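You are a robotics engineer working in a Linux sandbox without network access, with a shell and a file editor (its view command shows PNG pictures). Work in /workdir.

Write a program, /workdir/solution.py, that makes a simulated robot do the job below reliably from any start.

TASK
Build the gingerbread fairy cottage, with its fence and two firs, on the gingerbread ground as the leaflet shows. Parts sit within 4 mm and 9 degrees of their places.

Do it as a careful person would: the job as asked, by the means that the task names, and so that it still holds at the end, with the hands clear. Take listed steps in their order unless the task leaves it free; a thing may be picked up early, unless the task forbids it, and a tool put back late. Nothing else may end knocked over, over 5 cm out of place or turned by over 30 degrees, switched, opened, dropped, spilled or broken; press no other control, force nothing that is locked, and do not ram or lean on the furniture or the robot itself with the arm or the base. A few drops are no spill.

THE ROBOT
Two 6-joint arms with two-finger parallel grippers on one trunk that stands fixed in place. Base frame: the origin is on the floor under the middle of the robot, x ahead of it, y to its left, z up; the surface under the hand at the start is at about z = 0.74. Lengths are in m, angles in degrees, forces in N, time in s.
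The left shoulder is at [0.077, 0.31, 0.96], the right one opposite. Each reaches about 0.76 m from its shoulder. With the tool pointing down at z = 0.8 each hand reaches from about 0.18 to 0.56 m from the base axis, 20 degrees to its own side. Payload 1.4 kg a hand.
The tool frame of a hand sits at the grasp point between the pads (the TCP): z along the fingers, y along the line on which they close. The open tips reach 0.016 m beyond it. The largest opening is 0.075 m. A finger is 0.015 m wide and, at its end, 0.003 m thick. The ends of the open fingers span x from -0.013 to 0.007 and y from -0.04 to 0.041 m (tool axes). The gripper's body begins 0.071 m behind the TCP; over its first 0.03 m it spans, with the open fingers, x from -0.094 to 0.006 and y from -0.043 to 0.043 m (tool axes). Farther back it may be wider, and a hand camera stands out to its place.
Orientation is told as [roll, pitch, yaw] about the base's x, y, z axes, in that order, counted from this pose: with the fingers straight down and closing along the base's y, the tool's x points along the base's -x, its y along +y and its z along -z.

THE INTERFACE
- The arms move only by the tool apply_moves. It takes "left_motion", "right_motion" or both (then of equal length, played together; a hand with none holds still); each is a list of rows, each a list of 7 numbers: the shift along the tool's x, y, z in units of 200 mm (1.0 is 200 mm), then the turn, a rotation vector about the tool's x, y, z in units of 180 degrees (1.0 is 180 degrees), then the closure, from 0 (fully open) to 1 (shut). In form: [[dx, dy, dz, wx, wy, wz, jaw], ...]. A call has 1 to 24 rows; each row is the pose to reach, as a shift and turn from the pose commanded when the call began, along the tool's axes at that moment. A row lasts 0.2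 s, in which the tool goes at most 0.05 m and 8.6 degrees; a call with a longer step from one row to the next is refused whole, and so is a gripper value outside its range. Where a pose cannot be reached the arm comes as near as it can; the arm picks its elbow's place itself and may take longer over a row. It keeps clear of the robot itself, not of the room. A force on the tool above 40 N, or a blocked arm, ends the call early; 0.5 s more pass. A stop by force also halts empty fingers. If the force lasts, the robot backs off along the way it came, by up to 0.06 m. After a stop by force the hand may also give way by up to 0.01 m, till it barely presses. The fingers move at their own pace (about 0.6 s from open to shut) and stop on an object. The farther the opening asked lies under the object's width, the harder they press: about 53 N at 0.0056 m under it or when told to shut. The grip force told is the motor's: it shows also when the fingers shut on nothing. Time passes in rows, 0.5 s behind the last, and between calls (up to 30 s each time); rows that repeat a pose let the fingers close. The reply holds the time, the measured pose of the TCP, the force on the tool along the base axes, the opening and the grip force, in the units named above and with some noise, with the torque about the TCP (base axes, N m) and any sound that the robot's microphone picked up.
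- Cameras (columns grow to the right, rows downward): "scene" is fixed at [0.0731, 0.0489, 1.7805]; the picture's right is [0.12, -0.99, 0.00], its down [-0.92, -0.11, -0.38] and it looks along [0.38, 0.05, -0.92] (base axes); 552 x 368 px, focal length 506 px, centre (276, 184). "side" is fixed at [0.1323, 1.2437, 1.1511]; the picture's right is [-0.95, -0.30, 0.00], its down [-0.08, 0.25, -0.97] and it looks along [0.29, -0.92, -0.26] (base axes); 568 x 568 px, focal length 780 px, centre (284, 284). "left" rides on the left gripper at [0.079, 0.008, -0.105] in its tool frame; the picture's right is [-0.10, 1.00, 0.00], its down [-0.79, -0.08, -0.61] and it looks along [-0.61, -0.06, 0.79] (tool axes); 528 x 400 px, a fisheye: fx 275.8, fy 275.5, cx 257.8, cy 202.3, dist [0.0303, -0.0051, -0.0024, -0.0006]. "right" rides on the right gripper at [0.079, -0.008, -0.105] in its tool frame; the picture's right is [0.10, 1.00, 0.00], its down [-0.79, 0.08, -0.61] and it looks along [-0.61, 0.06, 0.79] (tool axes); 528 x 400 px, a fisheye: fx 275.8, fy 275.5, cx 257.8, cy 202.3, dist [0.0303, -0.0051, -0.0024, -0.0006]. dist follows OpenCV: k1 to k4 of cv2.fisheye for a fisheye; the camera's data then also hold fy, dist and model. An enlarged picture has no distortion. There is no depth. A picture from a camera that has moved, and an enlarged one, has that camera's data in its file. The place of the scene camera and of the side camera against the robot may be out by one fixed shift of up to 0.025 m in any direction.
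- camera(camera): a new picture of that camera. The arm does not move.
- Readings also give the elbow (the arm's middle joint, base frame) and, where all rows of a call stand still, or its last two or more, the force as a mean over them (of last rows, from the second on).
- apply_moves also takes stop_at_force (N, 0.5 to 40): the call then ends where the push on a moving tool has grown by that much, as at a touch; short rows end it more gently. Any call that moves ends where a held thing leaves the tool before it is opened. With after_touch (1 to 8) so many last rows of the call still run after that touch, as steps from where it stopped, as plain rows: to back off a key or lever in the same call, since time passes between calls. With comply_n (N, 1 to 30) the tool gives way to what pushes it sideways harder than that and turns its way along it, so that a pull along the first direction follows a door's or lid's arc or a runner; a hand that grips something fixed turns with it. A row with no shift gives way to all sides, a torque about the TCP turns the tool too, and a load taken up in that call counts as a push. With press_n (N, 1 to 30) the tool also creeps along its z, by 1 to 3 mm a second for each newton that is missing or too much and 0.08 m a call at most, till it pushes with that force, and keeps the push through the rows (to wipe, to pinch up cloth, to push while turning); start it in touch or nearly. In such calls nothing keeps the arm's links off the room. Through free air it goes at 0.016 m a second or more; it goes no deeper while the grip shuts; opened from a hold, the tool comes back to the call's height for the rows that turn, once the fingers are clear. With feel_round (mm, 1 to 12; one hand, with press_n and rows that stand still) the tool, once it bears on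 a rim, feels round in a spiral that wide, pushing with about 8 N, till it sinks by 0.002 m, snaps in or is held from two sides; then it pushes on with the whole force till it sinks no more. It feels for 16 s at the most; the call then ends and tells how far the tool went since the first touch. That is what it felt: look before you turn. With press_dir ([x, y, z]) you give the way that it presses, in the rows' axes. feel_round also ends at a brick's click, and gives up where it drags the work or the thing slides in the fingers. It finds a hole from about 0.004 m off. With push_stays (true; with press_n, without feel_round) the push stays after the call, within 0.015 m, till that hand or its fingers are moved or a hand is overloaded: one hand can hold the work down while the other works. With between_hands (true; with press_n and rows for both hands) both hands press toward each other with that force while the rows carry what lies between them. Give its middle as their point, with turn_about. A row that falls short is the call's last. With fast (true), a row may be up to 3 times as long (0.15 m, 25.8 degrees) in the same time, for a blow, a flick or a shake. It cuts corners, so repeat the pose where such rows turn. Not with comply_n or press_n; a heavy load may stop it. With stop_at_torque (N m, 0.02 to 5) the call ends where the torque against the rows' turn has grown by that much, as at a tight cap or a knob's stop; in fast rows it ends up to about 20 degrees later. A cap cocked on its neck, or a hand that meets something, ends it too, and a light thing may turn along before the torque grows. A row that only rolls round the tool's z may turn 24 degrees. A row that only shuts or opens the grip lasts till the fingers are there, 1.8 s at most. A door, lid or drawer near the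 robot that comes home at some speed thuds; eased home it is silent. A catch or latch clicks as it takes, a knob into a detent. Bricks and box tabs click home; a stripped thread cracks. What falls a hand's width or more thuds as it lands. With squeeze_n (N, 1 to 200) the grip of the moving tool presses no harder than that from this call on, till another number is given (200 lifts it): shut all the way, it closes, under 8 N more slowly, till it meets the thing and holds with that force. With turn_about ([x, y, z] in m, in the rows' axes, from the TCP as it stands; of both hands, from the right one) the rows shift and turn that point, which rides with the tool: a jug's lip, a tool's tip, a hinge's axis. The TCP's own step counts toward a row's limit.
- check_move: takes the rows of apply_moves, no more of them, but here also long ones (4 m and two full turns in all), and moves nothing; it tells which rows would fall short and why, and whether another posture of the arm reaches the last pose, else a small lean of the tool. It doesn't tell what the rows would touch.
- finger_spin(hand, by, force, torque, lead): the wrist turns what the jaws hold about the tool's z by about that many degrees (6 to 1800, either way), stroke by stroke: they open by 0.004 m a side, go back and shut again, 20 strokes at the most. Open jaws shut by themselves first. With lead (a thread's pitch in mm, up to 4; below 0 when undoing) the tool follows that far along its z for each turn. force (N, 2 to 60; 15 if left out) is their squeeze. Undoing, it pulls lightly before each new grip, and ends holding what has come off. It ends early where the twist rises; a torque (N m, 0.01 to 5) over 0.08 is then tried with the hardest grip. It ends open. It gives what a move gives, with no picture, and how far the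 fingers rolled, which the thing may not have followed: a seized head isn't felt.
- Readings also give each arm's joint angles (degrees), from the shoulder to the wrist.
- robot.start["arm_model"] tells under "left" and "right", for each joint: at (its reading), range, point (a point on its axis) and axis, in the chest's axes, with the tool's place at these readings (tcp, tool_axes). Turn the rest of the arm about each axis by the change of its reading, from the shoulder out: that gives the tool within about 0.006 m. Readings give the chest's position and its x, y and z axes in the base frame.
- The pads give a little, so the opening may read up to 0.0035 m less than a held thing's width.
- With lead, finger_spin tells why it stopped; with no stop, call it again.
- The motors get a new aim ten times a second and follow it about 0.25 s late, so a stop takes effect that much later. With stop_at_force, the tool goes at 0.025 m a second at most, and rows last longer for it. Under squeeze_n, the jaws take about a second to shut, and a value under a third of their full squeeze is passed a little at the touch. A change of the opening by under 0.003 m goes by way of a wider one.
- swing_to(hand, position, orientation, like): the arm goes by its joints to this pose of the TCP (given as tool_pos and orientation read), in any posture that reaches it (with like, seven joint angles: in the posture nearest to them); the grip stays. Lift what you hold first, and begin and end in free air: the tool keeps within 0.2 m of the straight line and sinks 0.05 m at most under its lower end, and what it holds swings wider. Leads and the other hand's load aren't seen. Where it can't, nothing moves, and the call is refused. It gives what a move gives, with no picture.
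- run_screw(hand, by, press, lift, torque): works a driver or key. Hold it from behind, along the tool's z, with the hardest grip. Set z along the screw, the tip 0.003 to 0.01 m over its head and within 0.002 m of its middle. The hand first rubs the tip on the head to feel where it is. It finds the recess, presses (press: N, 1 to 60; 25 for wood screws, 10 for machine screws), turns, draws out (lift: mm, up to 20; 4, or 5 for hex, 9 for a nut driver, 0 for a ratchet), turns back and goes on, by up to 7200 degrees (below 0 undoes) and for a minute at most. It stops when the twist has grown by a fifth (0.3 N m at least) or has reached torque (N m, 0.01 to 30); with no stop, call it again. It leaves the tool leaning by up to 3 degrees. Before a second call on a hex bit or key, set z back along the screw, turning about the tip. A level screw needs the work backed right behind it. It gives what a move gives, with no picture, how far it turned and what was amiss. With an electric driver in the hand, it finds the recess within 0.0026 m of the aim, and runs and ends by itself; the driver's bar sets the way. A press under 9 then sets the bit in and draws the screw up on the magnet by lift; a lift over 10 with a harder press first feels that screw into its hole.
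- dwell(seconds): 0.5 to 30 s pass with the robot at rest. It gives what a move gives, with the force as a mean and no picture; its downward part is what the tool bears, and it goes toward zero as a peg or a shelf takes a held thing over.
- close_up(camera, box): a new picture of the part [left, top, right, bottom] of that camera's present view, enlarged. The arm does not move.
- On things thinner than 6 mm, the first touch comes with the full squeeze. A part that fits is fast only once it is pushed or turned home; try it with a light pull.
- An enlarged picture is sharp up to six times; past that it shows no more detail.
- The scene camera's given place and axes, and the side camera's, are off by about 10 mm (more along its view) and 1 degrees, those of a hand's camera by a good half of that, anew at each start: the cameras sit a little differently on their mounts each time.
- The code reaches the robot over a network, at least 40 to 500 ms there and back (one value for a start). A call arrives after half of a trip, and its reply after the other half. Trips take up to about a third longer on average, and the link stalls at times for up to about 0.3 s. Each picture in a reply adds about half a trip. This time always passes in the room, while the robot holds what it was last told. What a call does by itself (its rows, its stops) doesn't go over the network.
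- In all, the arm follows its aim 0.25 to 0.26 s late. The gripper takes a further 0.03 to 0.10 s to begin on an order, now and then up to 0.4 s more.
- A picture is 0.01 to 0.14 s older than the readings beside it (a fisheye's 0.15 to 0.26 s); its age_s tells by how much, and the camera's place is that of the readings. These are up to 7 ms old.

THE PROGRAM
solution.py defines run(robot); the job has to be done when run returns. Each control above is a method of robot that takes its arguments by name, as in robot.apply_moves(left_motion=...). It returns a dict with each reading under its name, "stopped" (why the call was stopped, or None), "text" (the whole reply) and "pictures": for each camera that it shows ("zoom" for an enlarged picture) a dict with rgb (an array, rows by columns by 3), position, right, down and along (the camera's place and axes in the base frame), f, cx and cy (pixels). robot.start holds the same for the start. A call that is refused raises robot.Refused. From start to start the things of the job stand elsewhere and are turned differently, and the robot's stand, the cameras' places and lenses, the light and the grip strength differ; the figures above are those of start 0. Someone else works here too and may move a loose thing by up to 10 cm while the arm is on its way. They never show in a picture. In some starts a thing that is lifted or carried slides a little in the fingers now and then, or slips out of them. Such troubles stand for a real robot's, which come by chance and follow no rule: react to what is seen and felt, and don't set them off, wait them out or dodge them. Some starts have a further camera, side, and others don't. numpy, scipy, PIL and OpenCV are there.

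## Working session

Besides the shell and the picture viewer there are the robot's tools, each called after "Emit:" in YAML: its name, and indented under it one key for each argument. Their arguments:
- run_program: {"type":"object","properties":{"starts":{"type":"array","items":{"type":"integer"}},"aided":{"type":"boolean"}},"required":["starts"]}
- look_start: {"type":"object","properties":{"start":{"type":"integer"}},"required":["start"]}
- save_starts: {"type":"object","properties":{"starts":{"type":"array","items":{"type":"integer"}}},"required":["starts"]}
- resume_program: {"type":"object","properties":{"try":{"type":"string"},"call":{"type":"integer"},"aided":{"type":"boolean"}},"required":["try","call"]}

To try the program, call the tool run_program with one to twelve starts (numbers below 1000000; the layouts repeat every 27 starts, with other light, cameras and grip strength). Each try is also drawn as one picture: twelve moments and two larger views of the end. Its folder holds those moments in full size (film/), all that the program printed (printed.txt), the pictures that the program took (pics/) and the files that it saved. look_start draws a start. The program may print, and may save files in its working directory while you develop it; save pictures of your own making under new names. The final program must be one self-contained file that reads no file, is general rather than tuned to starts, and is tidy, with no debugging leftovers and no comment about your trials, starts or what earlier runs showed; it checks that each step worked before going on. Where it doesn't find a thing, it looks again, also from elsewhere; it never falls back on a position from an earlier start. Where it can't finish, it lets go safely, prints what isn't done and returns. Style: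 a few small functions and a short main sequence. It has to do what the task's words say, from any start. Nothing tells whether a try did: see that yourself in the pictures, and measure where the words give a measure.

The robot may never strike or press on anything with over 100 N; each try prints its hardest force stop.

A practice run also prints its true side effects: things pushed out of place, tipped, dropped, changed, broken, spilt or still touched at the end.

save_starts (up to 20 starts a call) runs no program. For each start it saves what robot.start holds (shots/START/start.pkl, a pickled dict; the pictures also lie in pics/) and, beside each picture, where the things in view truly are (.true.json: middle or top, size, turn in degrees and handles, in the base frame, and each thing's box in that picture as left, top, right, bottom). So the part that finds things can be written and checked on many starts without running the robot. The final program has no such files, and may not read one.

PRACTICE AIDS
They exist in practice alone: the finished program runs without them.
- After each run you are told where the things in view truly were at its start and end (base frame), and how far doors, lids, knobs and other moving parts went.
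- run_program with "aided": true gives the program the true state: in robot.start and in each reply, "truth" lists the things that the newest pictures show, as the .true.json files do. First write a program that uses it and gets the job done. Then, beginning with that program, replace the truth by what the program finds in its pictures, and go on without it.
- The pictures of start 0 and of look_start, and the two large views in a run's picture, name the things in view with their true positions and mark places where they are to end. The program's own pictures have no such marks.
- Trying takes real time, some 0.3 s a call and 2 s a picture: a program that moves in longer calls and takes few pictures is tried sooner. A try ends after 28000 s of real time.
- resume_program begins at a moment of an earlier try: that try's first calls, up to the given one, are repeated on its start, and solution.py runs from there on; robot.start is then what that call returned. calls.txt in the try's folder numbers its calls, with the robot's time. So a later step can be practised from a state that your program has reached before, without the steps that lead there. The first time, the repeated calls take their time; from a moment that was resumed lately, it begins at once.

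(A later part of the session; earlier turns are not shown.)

```bash
cd /workdir; cat src/30_vision.py
```

```text
# ---------------------------------------------------------------- measuring in pictures

# log(red / green) and log(green / blue) of each material under neutral light, and how far they may stray
COLOURS = dict(ginger=(0.42, 0.42, 0.16), red=(0.73, 0.16, 0.22), fir=(-0.26, 0.48, 0.14), lawn=(-0.1, 0.52, 0.14),
               cocoa=(0.33, 0.18, 0.12), wafer=(0.19, 0.48, 0.11))


class View:
    """An undistorted picture with the pose of its camera, and the hands and other things that may hide something."""

    def __init__(self, picture, T, target, hands):
        self.T, self.f, self.centre = T, float(picture["f"]), np.float32([picture["cx"], picture["cy"]])
        self.range, self.hands, self.blockers = norm(target - T[:3, 3]), hands, hands
        rgb = cv2.GaussianBlur(np.float32(picture["rgb"]), (0, 0), 0.8)
        red, green, blue = cv2.split(np.log(rgb + 3))
        self.layers = cv2.merge([red - green, green - blue, green / 2, np.log(rgb[..., 2] + 30)])

    def pixels(self, seen):
        """Where points of the camera's frame show."""
        return self.centre + self.f * seen[..., :2] / np.maximum(seen[..., 2:], 1)


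def sample(image, pixels):
    pixels = np.float32(pixels)
    return cv2.remap(image, pixels[..., 0], pixels[..., 1], cv2.INTER_LINEAR)


def likeness(layers, colour):
    """From 0 to 1, how well a colour matches a material."""
    *wanted, leeway = COLOURS[colour]
    return 1 / (1 + (norm(layers[..., :2] - np.float32(wanted)) / leeway) ** 4)


def in_sight(eye, points, blockers):
    """Which points no blocker hides. A blocker is a shape with its pose."""
    free = np.ones(len(points), bool)
    for shape, T in blockers:
        local = put(inv(T), np.r_[points, [eye]])
        start, way, length = local[:-1], unit(local[-1] - local[:-1]), norm(local[-1] - local[:-1]) - 35
        nearest = np.einsum("ni,ni->n", shape.middle - start, way)
        near = np.nonzero(free & (norm(start + nearest[:, None] * way - shape.middle) < shape.radius))[0]
        steps = (nearest[near, None] + np.arange(-shape.radius, shape.radius, 5)).clip(3, length[near, None])
        free[near] = shape.distance(start[near, None] + steps[..., None] * way[near, None]).min(1) > -1
    return free


def features(shape, T, eye, blockers, every=1):
    """The icing and the outlines that show from the eye: (is icing, colour, rows of place, direction, outward)."""
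    local = put(inv(T), eye[None])[0]
    facing = np.einsum("ni,ni->n", shape.icing[:, 2], unit(local - shape.icing[:, 0]))
    groups = [(True, shape.prisms[0].colour, shape.icing[facing > 0.2][::every])]
    for prism, edges in zip(shape.prisms, shape.edges):
        outline = edges[np.einsum("nki,ni->nk", edges[:, 2:], local - edges[:, 0]).prod(1) < 0][::every]
        groups.append((False, prism.colour, np.concatenate([outline[:, :2], outline[:, 2:].sum(1, keepdims=True)], 1)))
    free = in_sight(eye, put(T, np.concatenate([rows[:, 0] for _, _, rows in groups])), blockers)
    shares = np.split(free, np.cumsum([len(rows) for _, _, rows in groups]))
    return [(icing, colour, rows[share]) for (icing, colour, rows), share in zip(groups, shares) if share.any()]


def insight(shape, T, eye, blockers):
    """What a picture from the eye would tell about a pose, as an information matrix."""
    total, local = np.zeros((6, 6)), put(inv(T), eye[None])[0]
    for icing, _, rows in features(shape, T, eye, blockers, every=4):
        across = unit(np.cross(rows[:, 1], local - rows[:, 0]))
        J = np.c_[across, np.cross(rows[:, 0] - shape.middle, across) / shape.radius]
        total += J.T @ J * (1 if icing else 0.4)
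    return total * 300 / norm(local - shape.middle)


def trace(view, seen, icing, colour, rows, reach):
    """Seeks each feature across its line, up to reach from where the pose seen from the camera puts it.

    Gives rows of the place on the shape, the line's normal in the picture and the pixel found,
    and how many features lie in the picture at all.
    """
    place = put(seen, rows[:, 0])
    pixel, ahead, outward = (view.pixels(place + step) for step in
                             (0, rows[:, 1] @ seen[:3, :3].T, rows[:, 2] @ seen[:3, :3].T))
    normal = unit(ahead - pixel) @ np.array([[0, 1], [-1, 0]])
    normal *= np.where(np.einsum("ni,ni->n", normal, outward - pixel) < 0, -1, 1)[:, None]
    shown = np.all((pixel > 4) & (pixel < np.array(view.layers.shape[1::-1]) - 5), 1)
    if not shown.any():
        return np.zeros((0, 7)), 0
    rows, pixel, normal = rows[shown], pixel[shown], normal[shown]
    step = max(0.25 * view.f / np.median(place[:, 2]), 0.4)  # pixels for a quarter of a mm
    span = 8 if icing else 5
    count = round(4 * reach) + span
    offsets = np.arange(-count, count + 1) * step
    profile = sample(view.layers, pixel[:, None] + offsets[:, None] * normal[:, None])
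    match = likeness(profile, colour)
    before, here, after = np.s_[:, :-2 * span], np.s_[:, span:-span], np.s_[:, 2 * span:]
    if icing:
        bright = gaussian_filter1d(profile[..., 3], 2, axis=1)
        gate = (bright[here] - np.maximum(bright[before], bright[after])) * np.maximum(match[before], match[after]) / 0.3
        strength = bright[here]
    else:
        strength = norm(gaussian_filter1d(profile[..., :3], 1.5, axis=1, order=1))[here]
        gate = match[before] - match[after] / (1 + (norm(profile[before] - profile[after]) / 0.45) ** 4)
    peak = (strength[:, 1:-1] >= strength[:, :-2]) & (strength[:, 1:-1] > strength[:, 2:]) & (gate[:, 1:-1] > 0.3)
    offsets = offsets[span:-span]
    merit = peak * np.minimum(gate[:, 1:-1], 1) * (2 - np.abs(offsets[1:-1]) / offsets[-1])
    found = np.nonzero(peak.any(1))[0]
    best = merit[found].argmax(1) + 1
    a, b, c = (strength[found, best + k] for k in (-1, 0, 1))
    offset = offsets[best] + step * 0.5 * (a - c) / (a - 2 * b + c)
    return np.c_[rows[found, 0], normal[found], pixel[found] + offset[:, None] * normal[found]], len(rows)


def misses(view, seen, traced):
    """By how many mm the traced features miss, and how that changes with the thing's pose and the camera's."""
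    place, normal = put(seen, traced[:, :3]), traced[:, 3:5]
    miss = np.einsum("ni,ni->n", view.pixels(place) - traced[:, 5:], normal) * place[:, 2] / view.f
    slope = np.c_[normal, -np.einsum("ni,ni->n", normal, place[:, :2]) / place[:, 2]]
    own = slope @ seen[:3, :3]
    return miss, np.c_[own, np.radians(np.cross(traced[:, :3], own))], -np.c_[slope, np.radians(np.cross(place, slope))]


def fit(things, views, reaches=(5, 4, 3, 2, 1.5, 1, 1)):
    """Adjusts things and cameras together until the shapes lie on the pictures; the last camera stays as it is.

    things: for each its shape, its presumed pose and how far that may be off (six numbers, own axes).
    Gives the poses, and for each thing and view the share of its features that agree.
    """
    shapes, count = [shape for shape, _, _ in things], len(things)
    presumed = np.array([T for _, T, _ in things] + [view.T for view in views])
    doubts = [off for _, _, off in things] + [(1.5, 1.5, 1.5, 0.3, 0.3, 0.3)] * (len(views) - 1) + [[1e-3] * 6]
    weights, poses = 1 / np.square(np.concatenate(doubts)), presumed
    groups = [(k, count + j, group) for k, shape in enumerate(shapes) for j, view in enumerate(views)
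              for group in features(shape, poses[k], view.T[:3, 3], [*zip(shapes, poses), *view.blockers])]
    for reach in reaches:
        traces = [(k, j, *trace(views[j - count], inv(poses[j]) @ poses[k], *group, reach)) for k, j, group in groups]
        for _ in range(3):
            H, g = np.diag(weights), weights * gap(presumed, poses).ravel()
            agree, shown = np.zeros((count, len(views))), np.full((count, len(views)), 20.0)
            for k, j, traced, number in traces:
                miss, *slopes = misses(views[j - count], inv(poses[j]) @ poses[k], traced)
                J, at = np.hstack(slopes), np.r_[6 * k:6 * k + 6, 6 * j:6 * j + 6]
                weighted = J.T * (2 / (1 + (miss / (0.35 * reach)) ** 2) ** 2)
                H[np.ix_(at, at)] += weighted @ J
                g[at] += weighted @ miss
                agree[k, j - count] += np.sum(np.abs(miss) < 0.6)
                shown[k, j - count] += number
            poses = poses @ nudge(-np.linalg.solve(H, g).reshape(-1, 6))
    return poses[:count], agree / shown


# ---------------------------------------------------------------- seeking in pictures

def unexplained(view):
    """A mask of the pixels that no blocker covers."""
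    mask = np.ones(view.layers.shape[:2], np.uint8)
    for shape, T in view.blockers:
        for cover in shape.covers:
            seen = put(inv(view.T) @ T, cover)
            if seen[:, 2].min() > 20:
                cv2.fillPoly(mask, [np.int32(view.pixels(seen))], 0)
    return cv2.erode(mask, np.ones((3, 3), np.uint8))


def hints(view, shape):
    """Maps of a picture for a shape's probes (its material, its second material, icing), and its pixels to the mm."""
    scale = view.f / view.range
    kernel = np.ones((2 * round(2 * scale) + 3,) * 2, np.uint8)
    lines = cv2.morphologyEx(view.layers[..., 3], cv2.MORPH_TOPHAT, kernel)
    maps = [likeness(view.layers, prism.colour) for prism in (shape.prisms[0], shape.prisms[-1])]
    maps[0] = cv2.morphologyEx(maps[0], cv2.MORPH_CLOSE, kernel)
    maps.append((lines / 0.35).clip(0, 1) * maps[0])
    return cv2.merge(maps) * unexplained(view)[..., None], scale


def guesses(view, shape, rests, count=30000):
    """Poses that put a point of the shape on a pixel of its colour; rests are its poses but for place and heading."""
    rows, columns = np.nonzero(hints(view, shape)[0][..., 0] > 0.6)
    if len(rows) < 30:
        return np.zeros((0, 4, 4))
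    rays = lifted((np.c_[columns, rows] - view.centre)[RANDOM.integers(len(rows), size=count)] / view.f, 1) @ view.T[:3, :3].T
    poses = spin(Z, RANDOM.uniform(0, 360, count)) @ RANDOM.choice(rests, count)
    points = put(poses, RANDOM.choice(shape.probes[shape.probes[:, 3] > 0, :3], (count, 1)))[:, 0]
    poses[:, :3, 3] += view.T[:3, 3] + rays * (points[:, 2:] - view.T[2, 3]) / np.minimum(rays[:, 2:], -0.1) - points
    return poses


def rating(shape, poses, views, maps, every):
    """How well the shape's probes, in each of the poses, match the pictures."""
    points, weights = shape.probes[::every, :3], shape.probes[::every, 3:] * every
    total = np.zeros(len(poses))
    for view, image in zip(views, maps):
        for first in range(0, len(poses), 2000):
            seen = np.float32(inv(view.T) @ poses[first:first + 2000])
            seen[np.einsum("ni,ni->n", seen[:, :3, 2], seen[:, :3, 3]) > 0, :, 2] *= -1  # the face towards the camera
            found = sample(image, view.pixels(put(seen, points)))
            total[first:first + 2000] += found.reshape(len(seen), -1) @ weights.ravel()
    return total / len(views)


def seek(shape, poses, spread, views):
    """The best few poses that can be bred from the given ones, varied by spread along their own axes."""
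    sharp = [hints(view, shape) for view in views]
    for blur, rounds in (3, ((7, 1500, 0), (2, 200, 1), (2, 100, 0.6))), (1, ((1, 60, 0.5), (1, 30, 0.3), (1, 6, 0.15))):
        maps = [cv2.GaussianBlur(image, (0, 0), blur * scale) for image, scale in sharp]
        for every, keep, scale in rounds:
            if scale:
                changes = nudge(RANDOM.normal(size=(1500 // len(poses) + 1, len(poses), 6)) * spread * scale)
                poses = np.r_[poses, (poses @ changes).reshape(-1, 4, 4)]
            poses = poses[np.argsort(-rating(shape, poses, views, maps, every))]
            cells = np.round(put(poses, shape.middle[None])[:, 0] / 12)
            _, firsts = np.unique(cells, axis=0, return_index=True)
            poses = poses[np.union1d(np.sort(firsts)[:keep // 2], np.arange(min(keep // 2, len(poses))))]
    return poses, rating(shape, poses, views, maps, 1)
```

```bash
cd /workdir; cat src/40_arm.py src/50_room.py
```

```text
# ---------------------------------------------------------------- the arms

LIMITS = np.array([[-148, 173], [-88, 118], [34, 175], [-88, 88], [2, 178], [-118, 118]])
UPPER_ARM, FOREARM, KINK = 264, np.hypot(245, 60), np.arctan2(60, 245)
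DOWN = spin(Y, 180)
WIDEST = 75
STICK = np.array([0.6, 1, 1.2, 1, 0.9, 0.9])  # how far each joint's aim has to move before the joint follows
LAG = np.array([0.08, 0.3, 0.1, 0.1, 0.2, 0.12])  # how far a slowly moving joint trails its aim


def chain(side, q):
    """The frames of shoulder, elbow, forearm's end, wrist and tool at the joint angles q."""
    q = np.moveaxis(q, -1, 0)
    shoulder = shift(60, 300 * side, 960) @ spin(Z, -side * q[0]) @ shift(20) @ spin(Y, q[1])
    elbow = shoulder @ shift(z=UPPER_ARM) @ spin(Y, q[2])
    bend = elbow @ shift(-60, 0, 245) @ spin(Y, q[3])
    wrist = bend @ shift(z=74) @ spin(X, side * (90 - q[4]))
    return shoulder, elbow, bend, wrist, wrist @ spin(Z, -side * q[5]) @ shift(44, 0, 166.5)


def joints(side, T):
    """The joint angles for tool poses; too far a pose gives a straight elbow."""
    x, y, z = np.moveaxis(put(T, np.array([[-44, 0, -166.5]]))[..., 0, :] - (60, 300 * side, 960), -1, 0)
    turn = np.arctan2(y, x)
    R = spin(Z, -np.degrees(turn)) @ T
    pitch = np.arctan2(R[..., 0, 2], R[..., 2, 2]) % (2 * np.pi)
    lean, roll = np.arcsin(-R[..., 1, 2].clip(-1, 1)), np.arctan2(R[..., 1, 0], R[..., 1, 1])
    out, up = np.hypot(x, y) - 20 - 74 * np.sin(pitch), z - 74 * np.cos(pitch)
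    fold = np.arccos(((out ** 2 + up ** 2 - UPPER_ARM ** 2 - FOREARM ** 2) / (2 * UPPER_ARM * FOREARM)).clip(-1, 1))
    lift = np.arctan2(out, up) - np.arctan2(FOREARM * np.sin(fold), UPPER_ARM + FOREARM * np.cos(fold))
    angles = -side * turn, lift, fold + KINK, pitch - lift - fold - KINK, np.pi / 2 - side * lean, -side * roll
    return np.degrees(np.stack(angles, -1))


def ease(q):
    """How many degrees the joints keep from their limits."""
    return np.minimum(q - LIMITS[:, 0], LIMITS[:, 1] - q).min(-1)


def box_distance(points, low, high):
    return np.maximum(np.subtract(low, points), points - high).max(-1)


class Hand:
    """The shape of a gripper with its camera, in the tool's frame."""
    middle, radius, covers = np.array([0, 0, -95]), 135, ()
    corners = np.r_[grid((-97, 7), (-45, 45), (-69, -100)), grid((65, 110), (-25, 25), (-95, -150)),
                    grid((-76, -12), (-32, 32), (-205,))]

    def __init__(self, opening):
        self.opening = opening
        self.tips = grid((-7, 7), (-opening / 2 - 3, opening / 2 + 3), (16,))

    def distance(self, points):
        x, y, z = np.moveaxis(points, -1, 0)
        side, back = np.abs(y) - self.opening / 2, np.interp(z, (-62, -47, -26, 16), (-95, -65, -41, -7))
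        finger = np.max([x - 7, 0.75 * (back - x), z - 16, -71 - z, -side, side - 3 - 0.07 * (16 - z)], 0)
        motor = np.max([np.hypot(x + 44, y) - 32, z + 100, -205 - z], 0)
        boxes = [box_distance(points, *ends) for ends in (((-97, -45, -100), (7, 45, -69)),
                 ((65, -25, -150), (110, 25, -95)), ((-44, -15, -145), (65, 15, -120)))]
        return np.min([finger, motor, *boxes], 0)

    def cloud(self):
        points = grid(np.arange(-97, 112, 8), np.arange(-56, 57, 8), np.arange(-200, 17, 8))
        fingers = grid((-6, 6), (-self.opening / 2 - 2, self.opening / 2 + 2), np.arange(16, -40, -5))
        return np.r_[points[np.abs(self.distance(points) + 3) < 4], self.tips, fingers]


@functools.cache
def hand(opening):
    return Hand(opening)


def camera_pose(picture):
    T = pose(np.multiply(picture["position"], 1000))
    T[:3, :3] = Rotation.from_matrix(np.transpose([picture[k] for k in ("right", "down", "along")])).as_matrix()
    return T


class Arm:
    """One arm. q is what its motors read and aim is what they were last told; T is where the tool truly is."""

    def __init__(self, robot, name):
        self.robot, self.name, self.side = robot, name, 1 if name == "left" else -1
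        self.offset, self.base = np.zeros(6), np.eye(4)
        self.load = self.grasp = None
        self.bound = np.zeros((0, 4, 4))  # poses of the tool that it is about to take
        self.read(robot.start)
        self.aim, self.opening = self.q, self.width
        self.lens = robot.start["pictures"][name]
        self.mount = self.told_mount = inv(self.T) @ camera_pose(self.lens)

    def told(self, q):
        return chain(self.side, q)[-1]

    def tool(self, q):
        return self.base @ self.told(q + self.offset)

    def solve(self, T):
        return joints(self.side, inv(self.base) @ T) - self.offset

    @property
    def T(self):
        return self.tool(self.q)

    @property
    def hand(self):
        return hand(round(max(self.opening, self.width)))

    @property
    def grip(self):
        return Grip(self.load.shape, self.grasp, self.width + 2)

    def balls(self, q):
        """The middles of balls of 50 mm radius that cover the links."""
        _, elbow, bend, wrist, _ = (self.base @ link for link in chain(self.side, q + self.offset))
        return np.concatenate([put(elbow, np.array([[0, 0, -90], [0, 0, 0], [-60, 0, 70], [-60, 0, 150]])),
                               put(bend, np.array([[0, 0, 0], [-60, 0, 74]])), put(wrist, np.zeros((1, 3)))], -2)

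    def read(self, reply):
        told = pose(np.multiply(reply[self.name + "_tool_pos"], 1000))
        told[:3, :3] = Rotation.from_euler("xyz", reply[self.name + "_orientation"], degrees=True).as_matrix()
        self.note(told @ DOWN)
        self.width = reply[self.name + "_width"] * 1000

    def note(self, told):
        self.q = joints(self.side, told)
        if self.load:
            self.load.T = self.T @ inv(self.grasp)

    def anchor(self):
        """Tells the arm to stay where it is, so that its aim is known."""
        self.aim, T = self.q, self.told(self.q)
        angles = Rotation.from_matrix((T @ inv(DOWN))[:3, :3]).as_euler("xyz", degrees=True)
        self.read(self.robot.swing_to(hand=self.name, position=(T[:3, 3] / 1000).tolist(), orientation=angles.tolist()))

    def play(self, path, **options):
        """Plays joint angles, one set to a row."""
        for part in np.array_split(np.asarray(path), -(-len(path) // 24)):
            steps = gap(self.told(self.aim), self.told(part)) / (200, 200, 200, 180, 180, 180)
            rows = np.c_[steps, np.full(len(steps), np.clip(1 - self.opening / WIDEST, 0, 1))]
            reply = self.robot.apply_moves(**{self.name + "_motion": rows.tolist()}, **options)
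            self.aim = part[-1]
            self.read(reply)
            halted = reply["stopped"] or next((key for key in reply if "out of reach" in key), None)
            if halted:
                self.anchor()
            if self.load and self.width < 2:
                lost, self.load = self.load, None
                raise Trouble(f"the {lost.shape.name} slipped out of the {self.name} hand")
            if halted:
                raise Trouble(f"the {self.name} arm was stopped: {halted}")

    def follow(self, path, pace=1.0, rest=0):
        """Goes along close-set joint angles, starting and ending gently."""
        path = np.r_[[self.aim], path]
        T = self.told(path)
        steps = gap(T[:-1], T[1:])
        effort = np.max([norm(steps[:, :3]) / 46, norm(steps[:, 3:]) / 8, np.abs(np.diff(path, axis=0)).max(1) / 12], 0)
        marks = np.r_[0, np.cumsum(effort + 1e-9)]
        rows = np.cumsum([0.5] + [1] * int(marks[-1] / pace) + [0.5] + [0] * rest)
        self.play(np.transpose([np.interp(rows / rows[-1] * marks[-1], marks, column) for column in path.T]))

    def slide(self, T, pace=0.6, rest=0):
        """Takes the tool straight to the pose."""
        start = self.tool(self.aim)
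        path = self.solve(start @ nudge(np.linspace(0, gap(start, T), 12)[1:]))
        if ease(path).min() < 0:
            raise Trouble(f"the {self.name} arm is at the end of its reach")
        self.follow(path, pace, rest)

    def stroke(self, start, end, beyond, trim):
        """Goes slowly from start to end and some mm beyond, so that every joint arrives with its friction taken up.

        trim is added to the joints' aim. Gives how far beyond the end the tool got, and the joints' miss apart from that.
        """
        way = unit(end[:3, 3] - start[:3, 3])
        first, last, far = self.solve(np.array([start, end, pose(way * beyond) @ end]))
        sense = np.where(last - first > -0.02, 1, -1)
        first -= sense * np.maximum(0, STICK - 0.6 * np.abs(last - first))
        self.play(np.r_[[first], np.linspace(first, last, 8), np.linspace(last, far, 4)[1:]] + sense * LAG + trim)
        passed = way @ (self.T - end)[:3, 3]
        return passed, self.solve(pose(way * passed) @ end) - self.q

    def jaws(self, opening, **options):
        self.opening = opening
        self.play([self.aim], **options)

    def photo(self, target, radius):
        """An enlarged picture of a ball of space."""
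        x, y, z = put(inv(self.T @ self.mount), target[None])[0]
        size = np.array(self.lens["rgb"].shape[1::-1])
        spot = self.lens["f"] * np.arctan2(np.hypot(x, y), z) * unit(np.array([x, y])) + (self.lens["cx"], self.lens["cy"])
        half = np.clip(self.lens["f"] * np.arctan2(radius, norm(np.array([x, y, z]))), 40, 190)
        spot = spot.clip(half, size - half)
        box = np.r_[spot - half, spot + half].round().tolist()
        picture = self.robot.close_up(camera=self.name, box=box)["pictures"]["zoom"]
        self.note(camera_pose(picture) @ inv(self.told_mount))
        return picture
# ---------------------------------------------------------------- moving among the things

REST = np.array([-35, -10, 85, 80, 90, -30.0])


class Part:
    """A thing with its pose T, which is None while it is not found, and its place on the ground once it is built in."""

    def __init__(self, shape):
        self.shape, self.T, self.place = shape, None, None

    @property
    def centre(self):
        return put(self.T, self.shape.middle[None])[0]


def keeps_off(shape, poses, obstacles):
    """How far a shape keeps from the obstacles in each of its poses, up to 40 mm."""
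    middles = put(poses, shape.middle[None])[:, 0]
    reach = shape.radius + 40 + obstacles[:, 3]
    close = box_distance(obstacles[:, :3], middles.min(0), middles.max(0)) < reach
    obstacles, reach = obstacles[close], reach[close]
    which, point = np.nonzero(norm(obstacles[:, :3] - middles[:, None]) < reach)
    local = np.einsum("ni,nij->nj", obstacles[point, :3] - poses[which, :3, 3], poses[which, :3, :3])
    least = np.full(len(poses), 40.0)
    np.minimum.at(least, which, shape.distance(local) - obstacles[point, 3])
    return least


class Room:
    """The two arms and what is known to stand about."""

    def __init__(self, robot):
        self.arms = Arm(robot, "left"), Arm(robot, "right")
        self.ground, self.parts = Part(GROUND), [Part(shape) for step in LEAFLET for shape, _, _ in step]
        self.leaflet = np.zeros((0, 3))
        self.floor = 900.0  # nothing unknown stands higher than this

    def other(self, arm):
        return self.arms[arm is self.arms[0]]

    def holder(self, part):
        return next((arm for arm in self.arms if arm.load is part), None)

    def known(self, but=()):
        return [part for part in self.parts if part.T is not None and part not in but]

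    def blockers(self, but=()):
        return [(part.shape, part.T) for part in (self.ground, *self.parts) if part.T is not None and part not in but]

    def found(self, part, T):
        """Notes a part's pose. What is built moves with the ground."""
        if part is self.ground and part.T is not None:
            for built in self.known():
                built.T = built.T if built.place is None else T @ inv(part.T) @ built.T
        if part.shape is ROLL and not self.holder(part):
            T = T @ spin(Z, np.degrees(np.arctan2(-T[2, 0], T[2, 1])))
        part.T = T
        if self.holder(part):
            self.holder(part).grasp = inv(T) @ self.holder(part).T

    def things(self, but=()):
        """Points on the things to keep off, each with a radius."""
        return lifted(np.concatenate([self.leaflet] + [put(part.T, part.shape.cloud) for part in self.known(but)]), 0)

    def limbs(self, arm):
        """The same for an arm, as it stands and where it is bound."""
        poses = np.r_[[arm.T], arm.bound]
        return np.r_[lifted(put(poses, arm.hand.cloud).reshape(-1, 3), 0), lifted(arm.balls(arm.solve(poses)).reshape(-1, 3), 50)]

    def obstacles(self, arm):
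        return np.r_[self.things(but=[arm.load]), self.limbs(self.other(arm))]

    def clearance(self, arm, q, obstacles, at_work=None):
        """How far the arm and its load keep from the obstacles, the table and the trunk, at each of the joint angles.

        Given a hand at_work, it is told for that hand without a load, and the fingertips may go low.
        """
        T, balls, gripper = arm.tool(q), arm.balls(q), at_work or arm.hand
        least, outer = keeps_off(gripper, T, obstacles), [gripper.corners] + ([] if at_work else [gripper.tips])
        if arm.load and not at_work:
            outer.append(put(inv(arm.grasp), thin(arm.load.shape.cloud, 80)))
            least = np.minimum(least, keeps_off(arm.load.shape, T @ inv(arm.grasp), obstacles))
        x, y, z = np.moveaxis(put(T, np.concatenate(outer)), -1, 0)
        trunk = np.minimum(np.maximum(x - 150, z - 920), np.hypot(x - 70, np.abs(y) - 300) - 60)
        least = np.minimum(least, np.minimum(z - self.floor, np.minimum(trunk, x - 70)).min(-1))
        least = np.minimum(least, balls[..., 2].min(-1) - 45 - self.floor)
        high = obstacles[obstacles[:, 2] > 830]
        high = np.r_[high[high[:, 3] > 0], thin(high, 150)]
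        return np.minimum(least, (norm(balls[:, :, None] - high[:, :3]) - high[:, 3]).min((1, 2), initial=999) - 50)

    def route(self, arm, goal, margin=18):
        """Joint angles that lead clear of everything to the goal, by way of further postures if need be."""
        start, obstacles = arm.aim, self.obstacles(arm)
        ends = self.clearance(arm, np.array([start, goal]), obstacles)

        def leg(a, b):
            return np.linspace(a, b, int(np.abs(b - a).max() / 2) + 2)

        def clear(path):
            away = np.array([norm(path - start), norm(path - goal)])
            needed = np.minimum(margin, (ends[:, None] - 2 + away / 2).min(0))
            return all((self.clearance(arm, path[k::4], obstacles) >= needed[k::4]).all() for k in (2, 0, 1, 3) if k < len(path))

        if clear(leg(start, goal)):
            return leg(start, goal)
        for size in 0.5, 1, 2:
            share = RANDOM.uniform(-0.1, 1.1, (120, 1)).clip(0, 1)
            ways = start + share * (goal - start) + size * RANDOM.normal((0, -14, -3, 6, 0, 0), (8, 10, 12, 10, 10, 10), (120, 6))
            ways = ways[(ease(ways) > 3) & (self.clearance(arm, ways, obstacles) > margin + 8)]
            ways = ways[np.argsort(norm(ways - start) + norm(ways - goal))]
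            outs = [way for way in ways[np.argsort(norm(ways - start))][:20] if clear(leg(start, way))]
            ins = [way for way in ways[np.argsort(norm(ways - goal))][:20] if clear(leg(way, goal))]
            pairs = [(a, a) for a in outs] + [(b, b) for b in ins] + [(a, b) for a in outs for b in ins]
            pairs.sort(key=lambda p: norm(p[0] - start) + norm(p[1] - p[0]) + norm(goal - p[1]))
            for a, b in pairs[:60]:
                path = np.r_[leg(start, a), leg(a, b), leg(b, goal)]
                if clear(path):
                    return path
        return None

    def travel(self, arm, goal, rest=0):
        path = self.route(arm, goal)
        other = self.other(arm)
        if path is None and not other.load:
            self.park(other)
            path = self.route(arm, goal)
        if path is None:
            raise Trouble(f"no free way for the {arm.name} arm")
        arm.follow(path, rest=rest)

    def park(self, arm):
        if norm(arm.aim - REST) > 1:
            path = self.route(arm, REST)
            if path is None:
                raise Trouble(f"no free way back for the {arm.name} arm")
            arm.follow(path)

    def stands(self, arm, target, near, far, count=5000):
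        """Random postures from which the arm's camera sees the target clear of its fingers, and the camera's places."""
        heading, dip, roll, up, aside = RANDOM.uniform((0, 95, 0, -24, -22), (360, 180, 360, -12, 22), (count, 5)).T
        camera = (pose(target) @ spin(Z, heading) @ spin(Y, dip) @ pose(np.outer(-RANDOM.uniform(near, far, count), Z))
                  @ spin(Z, roll) @ spin(X, up) @ spin(Y, aside))
        q = arm.solve(camera @ inv(arm.mount))
        fine = (ease(q) > 6) & (np.abs(q[:, 4] - 90) < 65)
        return q[fine], camera[fine, :3, 3]
```

```bash
cd /workdir; cat src/60_look.py src/65_find.py src/70_grips.py
```

```text
# ---------------------------------------------------------------- looking

def snap(room, arm, target, radius):
    picture = arm.photo(target, radius)
    return View(picture, arm.T @ arm.mount, target, [(hand(round(each.width)), each.T) for each in room.arms])


def rows_between(q, others):
    """Roughly how many rows the way between postures takes."""
    return np.abs((others - q) / (5, 5, 6, 8, 8, 8)).max(-1)


def free_stands(room, arm, target, near, far, count=120):
    """Postures that see the target and are clear of everything, the nearest first, with the camera's places."""
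    q, eyes = room.stands(arm, target, near, far)
    order = np.argsort(rows_between(arm.q, q) + RANDOM.exponential(12, len(q)))[:count]
    order = order[room.clearance(arm, q[order], room.obstacles(arm)) > 25] if len(q) else order
    if not len(order):
        raise Trouble(f"the {arm.name} camera finds no place to look from")
    return q[order], eyes[order]


def overlook(room, arm, target, radius):
    """A picture of a patch of the table, steeply from above."""
    q, eyes = free_stands(room, arm, target, 1.5 * radius, 2.3 * radius, 300)
    slant = np.degrees(np.arccos(unit(eyes - target)[:, 2]))
    merit = norm(eyes - target) / radius * 20 - np.abs(slant - 35) - rows_between(arm.q, q) / 2
    room.travel(arm, q[merit.argmax()], rest=1)
    return snap(room, arm, target, radius)


def vantage(room, arm, parts, target, radius, eyes_before=()):
    """Moves the camera to where it tells most about the parts, beyond what earlier pictures tell."""
    q, eyes = free_stands(room, arm, target, max(170, 2.2 * radius), max(330, 3.5 * radius))
    other = room.other(arm)
    blockers = room.blockers(but=parts) + [(part.shape, part.T) for part in parts] + [(other.hand, other.T)]
    before = [0.3 * np.eye(6) + sum(insight(part.shape, part.T, eye, blockers) for eye in eyes_before) for part in parts]
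    merit = [sum(np.linalg.slogdet(old + insight(part.shape, part.T, eye, blockers))[1] for part, old in zip(parts, before))
             for eye in eyes[:30]]
    room.travel(arm, q[np.argmax(merit - 0.06 * rows_between(arm.q, q[:30]))], rest=1)


def scatter(shape, lying, target, radius, count):
    """Random poses round the target; lying is a pose of the shape at the right height."""
    x, y, heading = RANDOM.uniform((-radius, -radius, 0), (radius, radius, 360), (count, 3)).T
    return pose(np.c_[x + target[0], y + target[1], 0 * x]) @ spin(Z, heading) @ lying


def calibrate(room, sightings):
    """Finds the ground's pose, and each arm's joint offsets, camera mount and base, that explain the sightings."""
    first = room.ground.T
    usual = np.r_[0, 0.6, np.zeros(14), -0.55, 0]
    leeway = np.r_[0.7, 0.5, 0.6, 4, 3, 3.5, 5, 5, 9, 0.5, 0.5, 0.5, 20, 10, 5, 0.5, 0.4, 0.1]

    def errors(numbers):
        T = room.ground.T = first @ nudge(numbers[36:])
        rows = [numbers[:36], [(T[2, 3] - LAWN) / 0.5], T[:2, 2] / 0.002]
        for arm, own in zip(room.arms, usual + leeway * numbers[:36].reshape(2, 18)):
            foot = shift(60, 300 * arm.side, 960)
            arm.offset, arm.mount, arm.base = own[:6], arm.told_mount @ nudge(own[6:12]), foot @ nudge(own[12:]) @ inv(foot)
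            rows.append((arm.tool(REST) - arm.told(REST))[:3, 3] / 6)
            if sightings[arm]:
                q, seen = map(np.array, zip(*sightings[arm]))
                rows.append((gap(T, arm.tool(q) @ arm.mount @ seen) / np.repeat([0.7, 0.15], 3)).ravel())
        return np.concatenate(rows)

    errors(least_squares(errors, np.zeros(42), loss="soft_l1", f_scale=2).x)


def sight_ground(room, arm, view, poses, spread):
    """The ground's pose in the camera's frame, or None."""
    for T in seek(GROUND, poses, spread, [view])[0][:3]:
        (T,), agreement = fit([(GROUND, T, (30, 30, 30, 6, 6, 6))], [view], reaches=(8, 6, 4, 3, 2, 1.5, 1, 1))
        if agreement.min() > 0.4:
            return inv(view.T) @ T
    return None


def behind(ground):
    """Points on the nearest place where the leaflet can stand, leaning back behind the ground."""
    far = put(ground, grid((-160, 160), (-110, 110), (0,)))[:, 0].max()
    y, up = grid(np.arange(-150, 201, 20), np.arange(0, 270, 20)).T
    return np.c_[far + 10 + 0.45 * up, ground[1, 3] + y, TABLE + up]


def learn_arms(room):
    """Finds the ground, and from how it looks in several postures learns where the hands and cameras truly are."""
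    sightings = {arm: [] for arm in room.arms}
    for arm in room.arms:
        for _ in range(12):
            if len(sightings[arm]) == 6:
                break
            rough = 1 if not sightings[arm] else 0.4
            if room.ground.T is None:
                target = np.array([460, 50, LAWN])
                view = overlook(room, arm, target, 260)
                poses = scatter(GROUND, pose((0, 0, LAWN)), target, 220, 60000)
            else:
                target = room.ground.T[:3, 3]
                q, _ = free_stands(room, arm, target, 280, 420, 300)
                novelty = np.min([norm((q - old) * (1, 1, 1, 1, 1, 0.6)) for old, _ in sightings[arm] or [(arm.q, 0)]], 0)
                room.travel(arm, q[np.argmax(novelty * bool(sightings[arm]) - rows_between(arm.q, q))], rest=1)
                view = snap(room, arm, target, 160 + 50 * rough)
                poses = room.ground.T @ nudge(RANDOM.normal(size=(8000, 6)) * (30, 30, 10, 2, 2, 3) * rough)
            seen = sight_ground(room, arm, view, poses, np.array([6, 6, 10, 2, 2, 3]))
            if seen is not None:
                sightings[arm].append((arm.q, seen))
                room.ground.T = view.T @ seen if room.ground.T is None else room.ground.T
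                calibrate(room, sightings)
                room.leaflet = behind(room.ground.T)
        else:
            raise Trouble("the ground is not to be found")
        room.park(arm)
    return sightings


# ---------------------------------------------------------------- finding and measuring the parts

PATCHES = [(560, 400), (330, 500), (330, 250), (540, -230), (330, -130), (560, -30), (560, 170), (330, -380), (560, -450)]


def masked(room, views, but=()):
    for view in views:
        view.blockers = view.hands + room.blockers(but)
    return views


def rests(shape):
    """The ways in which a loose thing rests: lying on the table, a board or the lawn, or standing in a rack."""
    if shape is GROUND:
        return np.array([shift(z=LAWN)])
    if shape is ROLL:
        return np.array([shift(z=z + 6.5) @ UPRIGHT for z in (TABLE, TABLE + 8, LAWN)])
    lying = [shift(z=z + 3.5) for z in (TABLE, TABLE + 8, LAWN)]
    return np.array(lying + [shift(z=RACKED) @ UPRIGHT] * (0 if shape is ROOF else 4))


def best_pose(shape, poses, views):
    """The best pose bred from the given ones, with its rating and its agreement."""
    if not len(poses):
        return None, 0, 0
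    poses, ratings = seek(shape, poses, np.full(6, 3.0), views)
    (T,), agreement = fit([(shape, poses[0], [4] * 6)], views, reaches=(4, 3, 2, 1.5, 1))
    return T, ratings[0], agreement.mean()


def identify(room, wanted, lead, views):
    """Finds which of the wanted parts the views show at the lead's place, and notes it."""
    rivals = {part.shape: part for part in wanted if part.T is None and part.shape.colour == lead.shape.colour}
    results = []
    for shape, part in rivals.items():
        poses = guesses(views[-1], shape, rests(shape))
        poses = np.r_[poses[norm(put(poses, shape.middle[None])[:, 0] - lead.centre) < 50], [lead.T] * 20]
        T, rating, agreement = best_pose(shape, poses, views)
        results.append((rating * agreement * (agreement > 0.4), part, T))
    score, part, T = max(results, key=lambda result: result[0])
    clash = part.shape.distance(put(inv(T), room.things()[:, :3])).min(initial=9) < -2
    if score > 0.45 and not clash:
        room.found(part, T)
    return part.T is not None


def search(room, wanted, patches):
    """Looks over the patches of the table, and closer at whatever resembles a wanted part, until all are found."""
    for x, y in patches:
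        arm = room.arms[y < 50]
        arm = room.other(arm) if arm.load else arm
        overview, mistaken = overlook(room, arm, np.array([x, y, LAWN]), 200), []
        for shape in dict.fromkeys(part.shape for part in wanted):
            while any(part.T is None and part.shape is shape for part in wanted) and len(mistaken) < 4:
                overview.blockers = overview.hands + room.blockers() + mistaken
                lead = Part(shape)
                lead.T, rating, agreement = best_pose(shape, guesses(overview, shape, rests(shape)), [overview])
                if rating < 0.8 or agreement < 0.3:
                    break
                vantage(room, arm, [lead], lead.centre, shape.radius + 35, [overview.T[:3, 3]])
                if not identify(room, wanted, lead, masked(room, [overview, snap(room, arm, lead.centre, shape.radius + 35)])):
                    mistaken.append((shape, lead.T))
        if all(part.T is not None for part in wanted):
            return
    raise Trouble("not to be found: " + ", ".join(part.shape.name for part in wanted if part.T is None))


def measure(room, parts, views, enough=0.3):
    """Fits the parts to the views, as the last camera sees them, seeking round about if need be. Tells if all agree."""
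    poses, views = [part.T for part in parts], masked(room, views, but=parts)
    for _ in range(2):
        things = [(part.shape, T, (6, 6, 6, 4, 4, 4)) for part, T in zip(parts, poses)]
        fitted, agreement = fit(things, views)
        if agreement.mean(1).min() > enough:
            for part, T in zip(parts, fitted):
                room.found(part, T)
            return True
        for k in np.nonzero(agreement.mean(1) <= enough)[0]:
            spread = (25, 25, 2, 1, 1, 6) if parts[k] is room.ground else (9, 9, 9, 9, 9, 9)
            middle = pose(parts[k].shape.middle)
            about = parts[k].T @ middle @ nudge(RANDOM.normal(size=(20000, 6)) * spread) @ inv(middle)
            poses[k] = seek(parts[k].shape, about, np.full(6, 3.0), views)[0][0]
    return False


def locate(room, part):
    """Measures a part that no hand holds, and searches for it if it is not where it was. Gives the views that show it."""
    for _ in range(2):
        centre, radius = part.centre, part.shape.radius + 25
        arm = room.arms[int(centre[1] < 30)]
        arm = room.other(arm) if arm.load else arm
        vantage(room, arm, [part], centre, radius)
        views = [snap(room, arm, centre, radius)]
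        if measure(room, [part], views, enough=0.4):
            return views
        last, part.T = part.T, None
        try:
            search(room, [part], sorted([tuple(centre[:2])] + PATCHES, key=lambda patch: norm(patch - centre[:2])))
        finally:
            part.T = last if part.T is None else part.T
    raise Trouble(f"the {part.shape.name} cannot be made out")


def survey(room):
    """Finds all the parts."""
    search(room, room.parts, PATCHES * 2)
    room.floor = LAWN + 10


# ---------------------------------------------------------------- choosing grips

HOVER = 13  # how far a part waits over the first thing that it will meet


class Grip:
    """A pose of the tool on a shape, with the width held there and how awkward it is.

    Before it grips and after it lets go, the hand has the given opening and stands back along its fingers.
    """

    def __init__(self, shape, T, width, cost=0.0):
        self.T, self.width, self.cost = T, width, cost
        self.opening = min(round(width) + 15, WIDEST)
        x, y, z = put(inv(T), shape.cloud).T
        self.back = 26 - z[(np.abs(x) < 12) & (np.abs(y) < self.opening / 2 + 5)].min(initial=-6)
        self.away = T @ shift(z=-self.back)


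def face_grips(shape):
    """Fingers on both faces of a plate, the best few for each direction."""
    body, found = shape.prisms[0], []
    x, y = (grid(np.arange(-72, 73, 4), np.arange(-66, 67, 3)) + shape.middle[:2]).T
    for angle in range(-180, 180, 30) if shape is ROOF else range(-120, 121, 15):
        poses = pose(np.c_[x, y, 0 * x]) @ spin(Z, angle) @ spin(X, 90) @ shift(z=-8)
        cover = (body.rim(put(poses, grid((-6, -3, 0, 3, 6), (0,), (1, 5, 9, 13)))) < -0.5).mean(1)
        poses, cover = poses[cover > 0.6], cover[cover > 0.6]
        behind_tips = np.arange(0, 120, 2)
        depth = ((body.rim(put(poses, grid((0,), (0,), 16 - behind_tips))) < 0) * behind_tips).max(1)
        aside = np.abs(put(inv(poses), shape.middle[None])[:, 0, 0])
        cost = (1 if shape is ROOF else (angle / 50) ** 2) + aside / 25 + 4 * (1 - cover) + np.abs(depth - 22) / 12
        for flipped in poses, poses @ spin(Z, 180):
            chosen = []
            for k in np.argsort(cost):
                fresh = len(chosen) < 3 and depth[k] < 45 and all(norm((poses[k] - poses[j])[:3, 3]) > 15 for j in chosen)
                if fresh and hand(7).distance(put(inv(flipped[k]), shape.cloud)).min() > -0.1:
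                    chosen.append(k)
            found += [Grip(shape, flipped[k], 7, cost[k]) for k in chosen]
    return found


def crosswise_grips(shape, centre, width, depth, leans, cost):
    """Fingers that close along y of the centre, come down its z and reach depth beyond it."""
    poses = {lean: spin(Y, lean) @ DOWN @ shift(z=depth - 16 - 5 * abs(np.tan(np.radians(lean)))) for lean in leans}
    return [Grip(shape, centre @ spin(Z, flip) @ T, width, cost + (lean / 35) ** 2) for lean, T in poses.items() for flip in (0, 180)]


@functools.cache
def grips(shape):
    """All ways to hold a shape."""
    if shape is ROLL:
        return [grip for along in (-40, -20, 0, 20, 40) for round_about in (-15, 0, 15) for grip in crosswise_grips(
            shape, shift(z=along) @ spin(Z, round_about) @ spin(X, -90) @ spin(Z, 90), 13, 4, range(-30, 31, 15),
            abs(along) / 25 + abs(round_about) / 10)]
    found = face_grips(shape)
    if shape is ROOF:
        return found + [grip for heading in range(0, 180, 15) for grip in crosswise_grips(
            shape, shift(z=11) @ spin(Z, heading), 18, 5.5, (-35, -24, -12, 0, 12, 24, 35), abs(np.sin(np.radians(heading))))]
    for x, y, heading, width in shape.spans:
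        for face in 0, 180:
            found += crosswise_grips(shape, shift(x, y) @ spin(X, face) @ spin(Z, heading + 90), width, 2.5, range(-30, 31, 15), 4)
    for y, width in shape.necks:
        found += crosswise_grips(shape, shift(y=y) @ spin(X, -90) @ spin(Z, 90), width, 0, range(-45, 46, 9), 3)
    return found


class Hold:
    """An arm with a grip, and what follows: a place to put the part in, or the hold that takes it over."""

    def __init__(self, arm, grip, cost, then=None):
        self.arm, self.grip, self.cost, self.then = arm, grip, cost, then


def strain(q):
    """How awkward joint angles are; a posture that will not do counts a hundred."""
    slack = np.minimum(ease(q), 80 - np.abs(q[..., 4] - 90))
    return np.where(slack > 3, 8 / np.maximum(slack, 3), 100)


def holds(room, part, T, rise, ways):
    """The holds that can take or leave a part at the pose T, and raise it by rise."""
    tool, away, found = T @ [grip.T for grip in ways], T @ [grip.away for grip in ways], []
    obstacles, points = room.things(but=[part]), put(T, part.shape.cloud)
    lowest = points[:, 2].min() + (15 if np.ptp(points[:, 2]) > 45 and part.shape is not ROOF else 0)
    for arm in room.arms:
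        q = arm.solve(np.stack([tool, away, shift(z=rise / 2) @ tool, shift(z=rise) @ tool], 1))
        effort = strain(q).max(1)
        for k in np.nonzero(effort < 100)[0]:
            fingers = hand(ways[k].opening)
            if put(tool[k], fingers.tips)[:, 2].min() > lowest - 2:
                space = room.clearance(arm, q[k], obstacles, fingers).min()
                if space > 3:
                    found.append(Hold(arm, ways[k], effort[k] + 10 / space, T))
    return found


def takeover(grip, goal):
    """What it costs to hand a part over from a grip to the goal's, or None where the hands would touch."""
    between = inv(grip.T) @ goal.grip.T
    space = hand(grip.opening).distance(put(between, hand(goal.grip.opening).cloud)).min()
    return 4 + between[2, 2] + 12 / space if space > 5 else None


def plan(room, part, places, entry, whim):
    """The first of the holds that bring a part to one of the places, or None. whim adds chance to the choice."""
    holder, ways = room.holder(part), grips(part.shape)
    if holder:
        ways = ways + [holder.grip]
        starts = {(holder, ways[-1]): 0}
    else:
        starts = {(hold.arm, hold.grip): hold.cost for hold in holds(room, part, part.T, 35, ways)}
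    goals = [hold for place in places for hold in holds(room, part, place, entry + HOVER, ways)]
    for _ in range(3):
        for goal in goals:
            goal.cost += goal.grip.cost + whim * RANDOM.random()
        ready = [goal for goal in goals if (goal.arm, goal.grip) in starts]
        if ready:
            return min(ready, key=lambda goal: goal.cost + starts[goal.arm, goal.grip])
        takers, goals = sorted(goals, key=lambda goal: goal.cost), []
        for arm in room.arms:
            choice = [goal for goal in takers if goal.arm is not arm and goal.grip in grips(part.shape)][:20]
            for grip in ways:
                options = [(cost + goal.cost, k) for k, goal in enumerate(choice) if (cost := takeover(grip, goal))]
                if options:
                    goals.append(Hold(arm, grip, min(options)[0], choice[min(options)[1]]))
    return None
```

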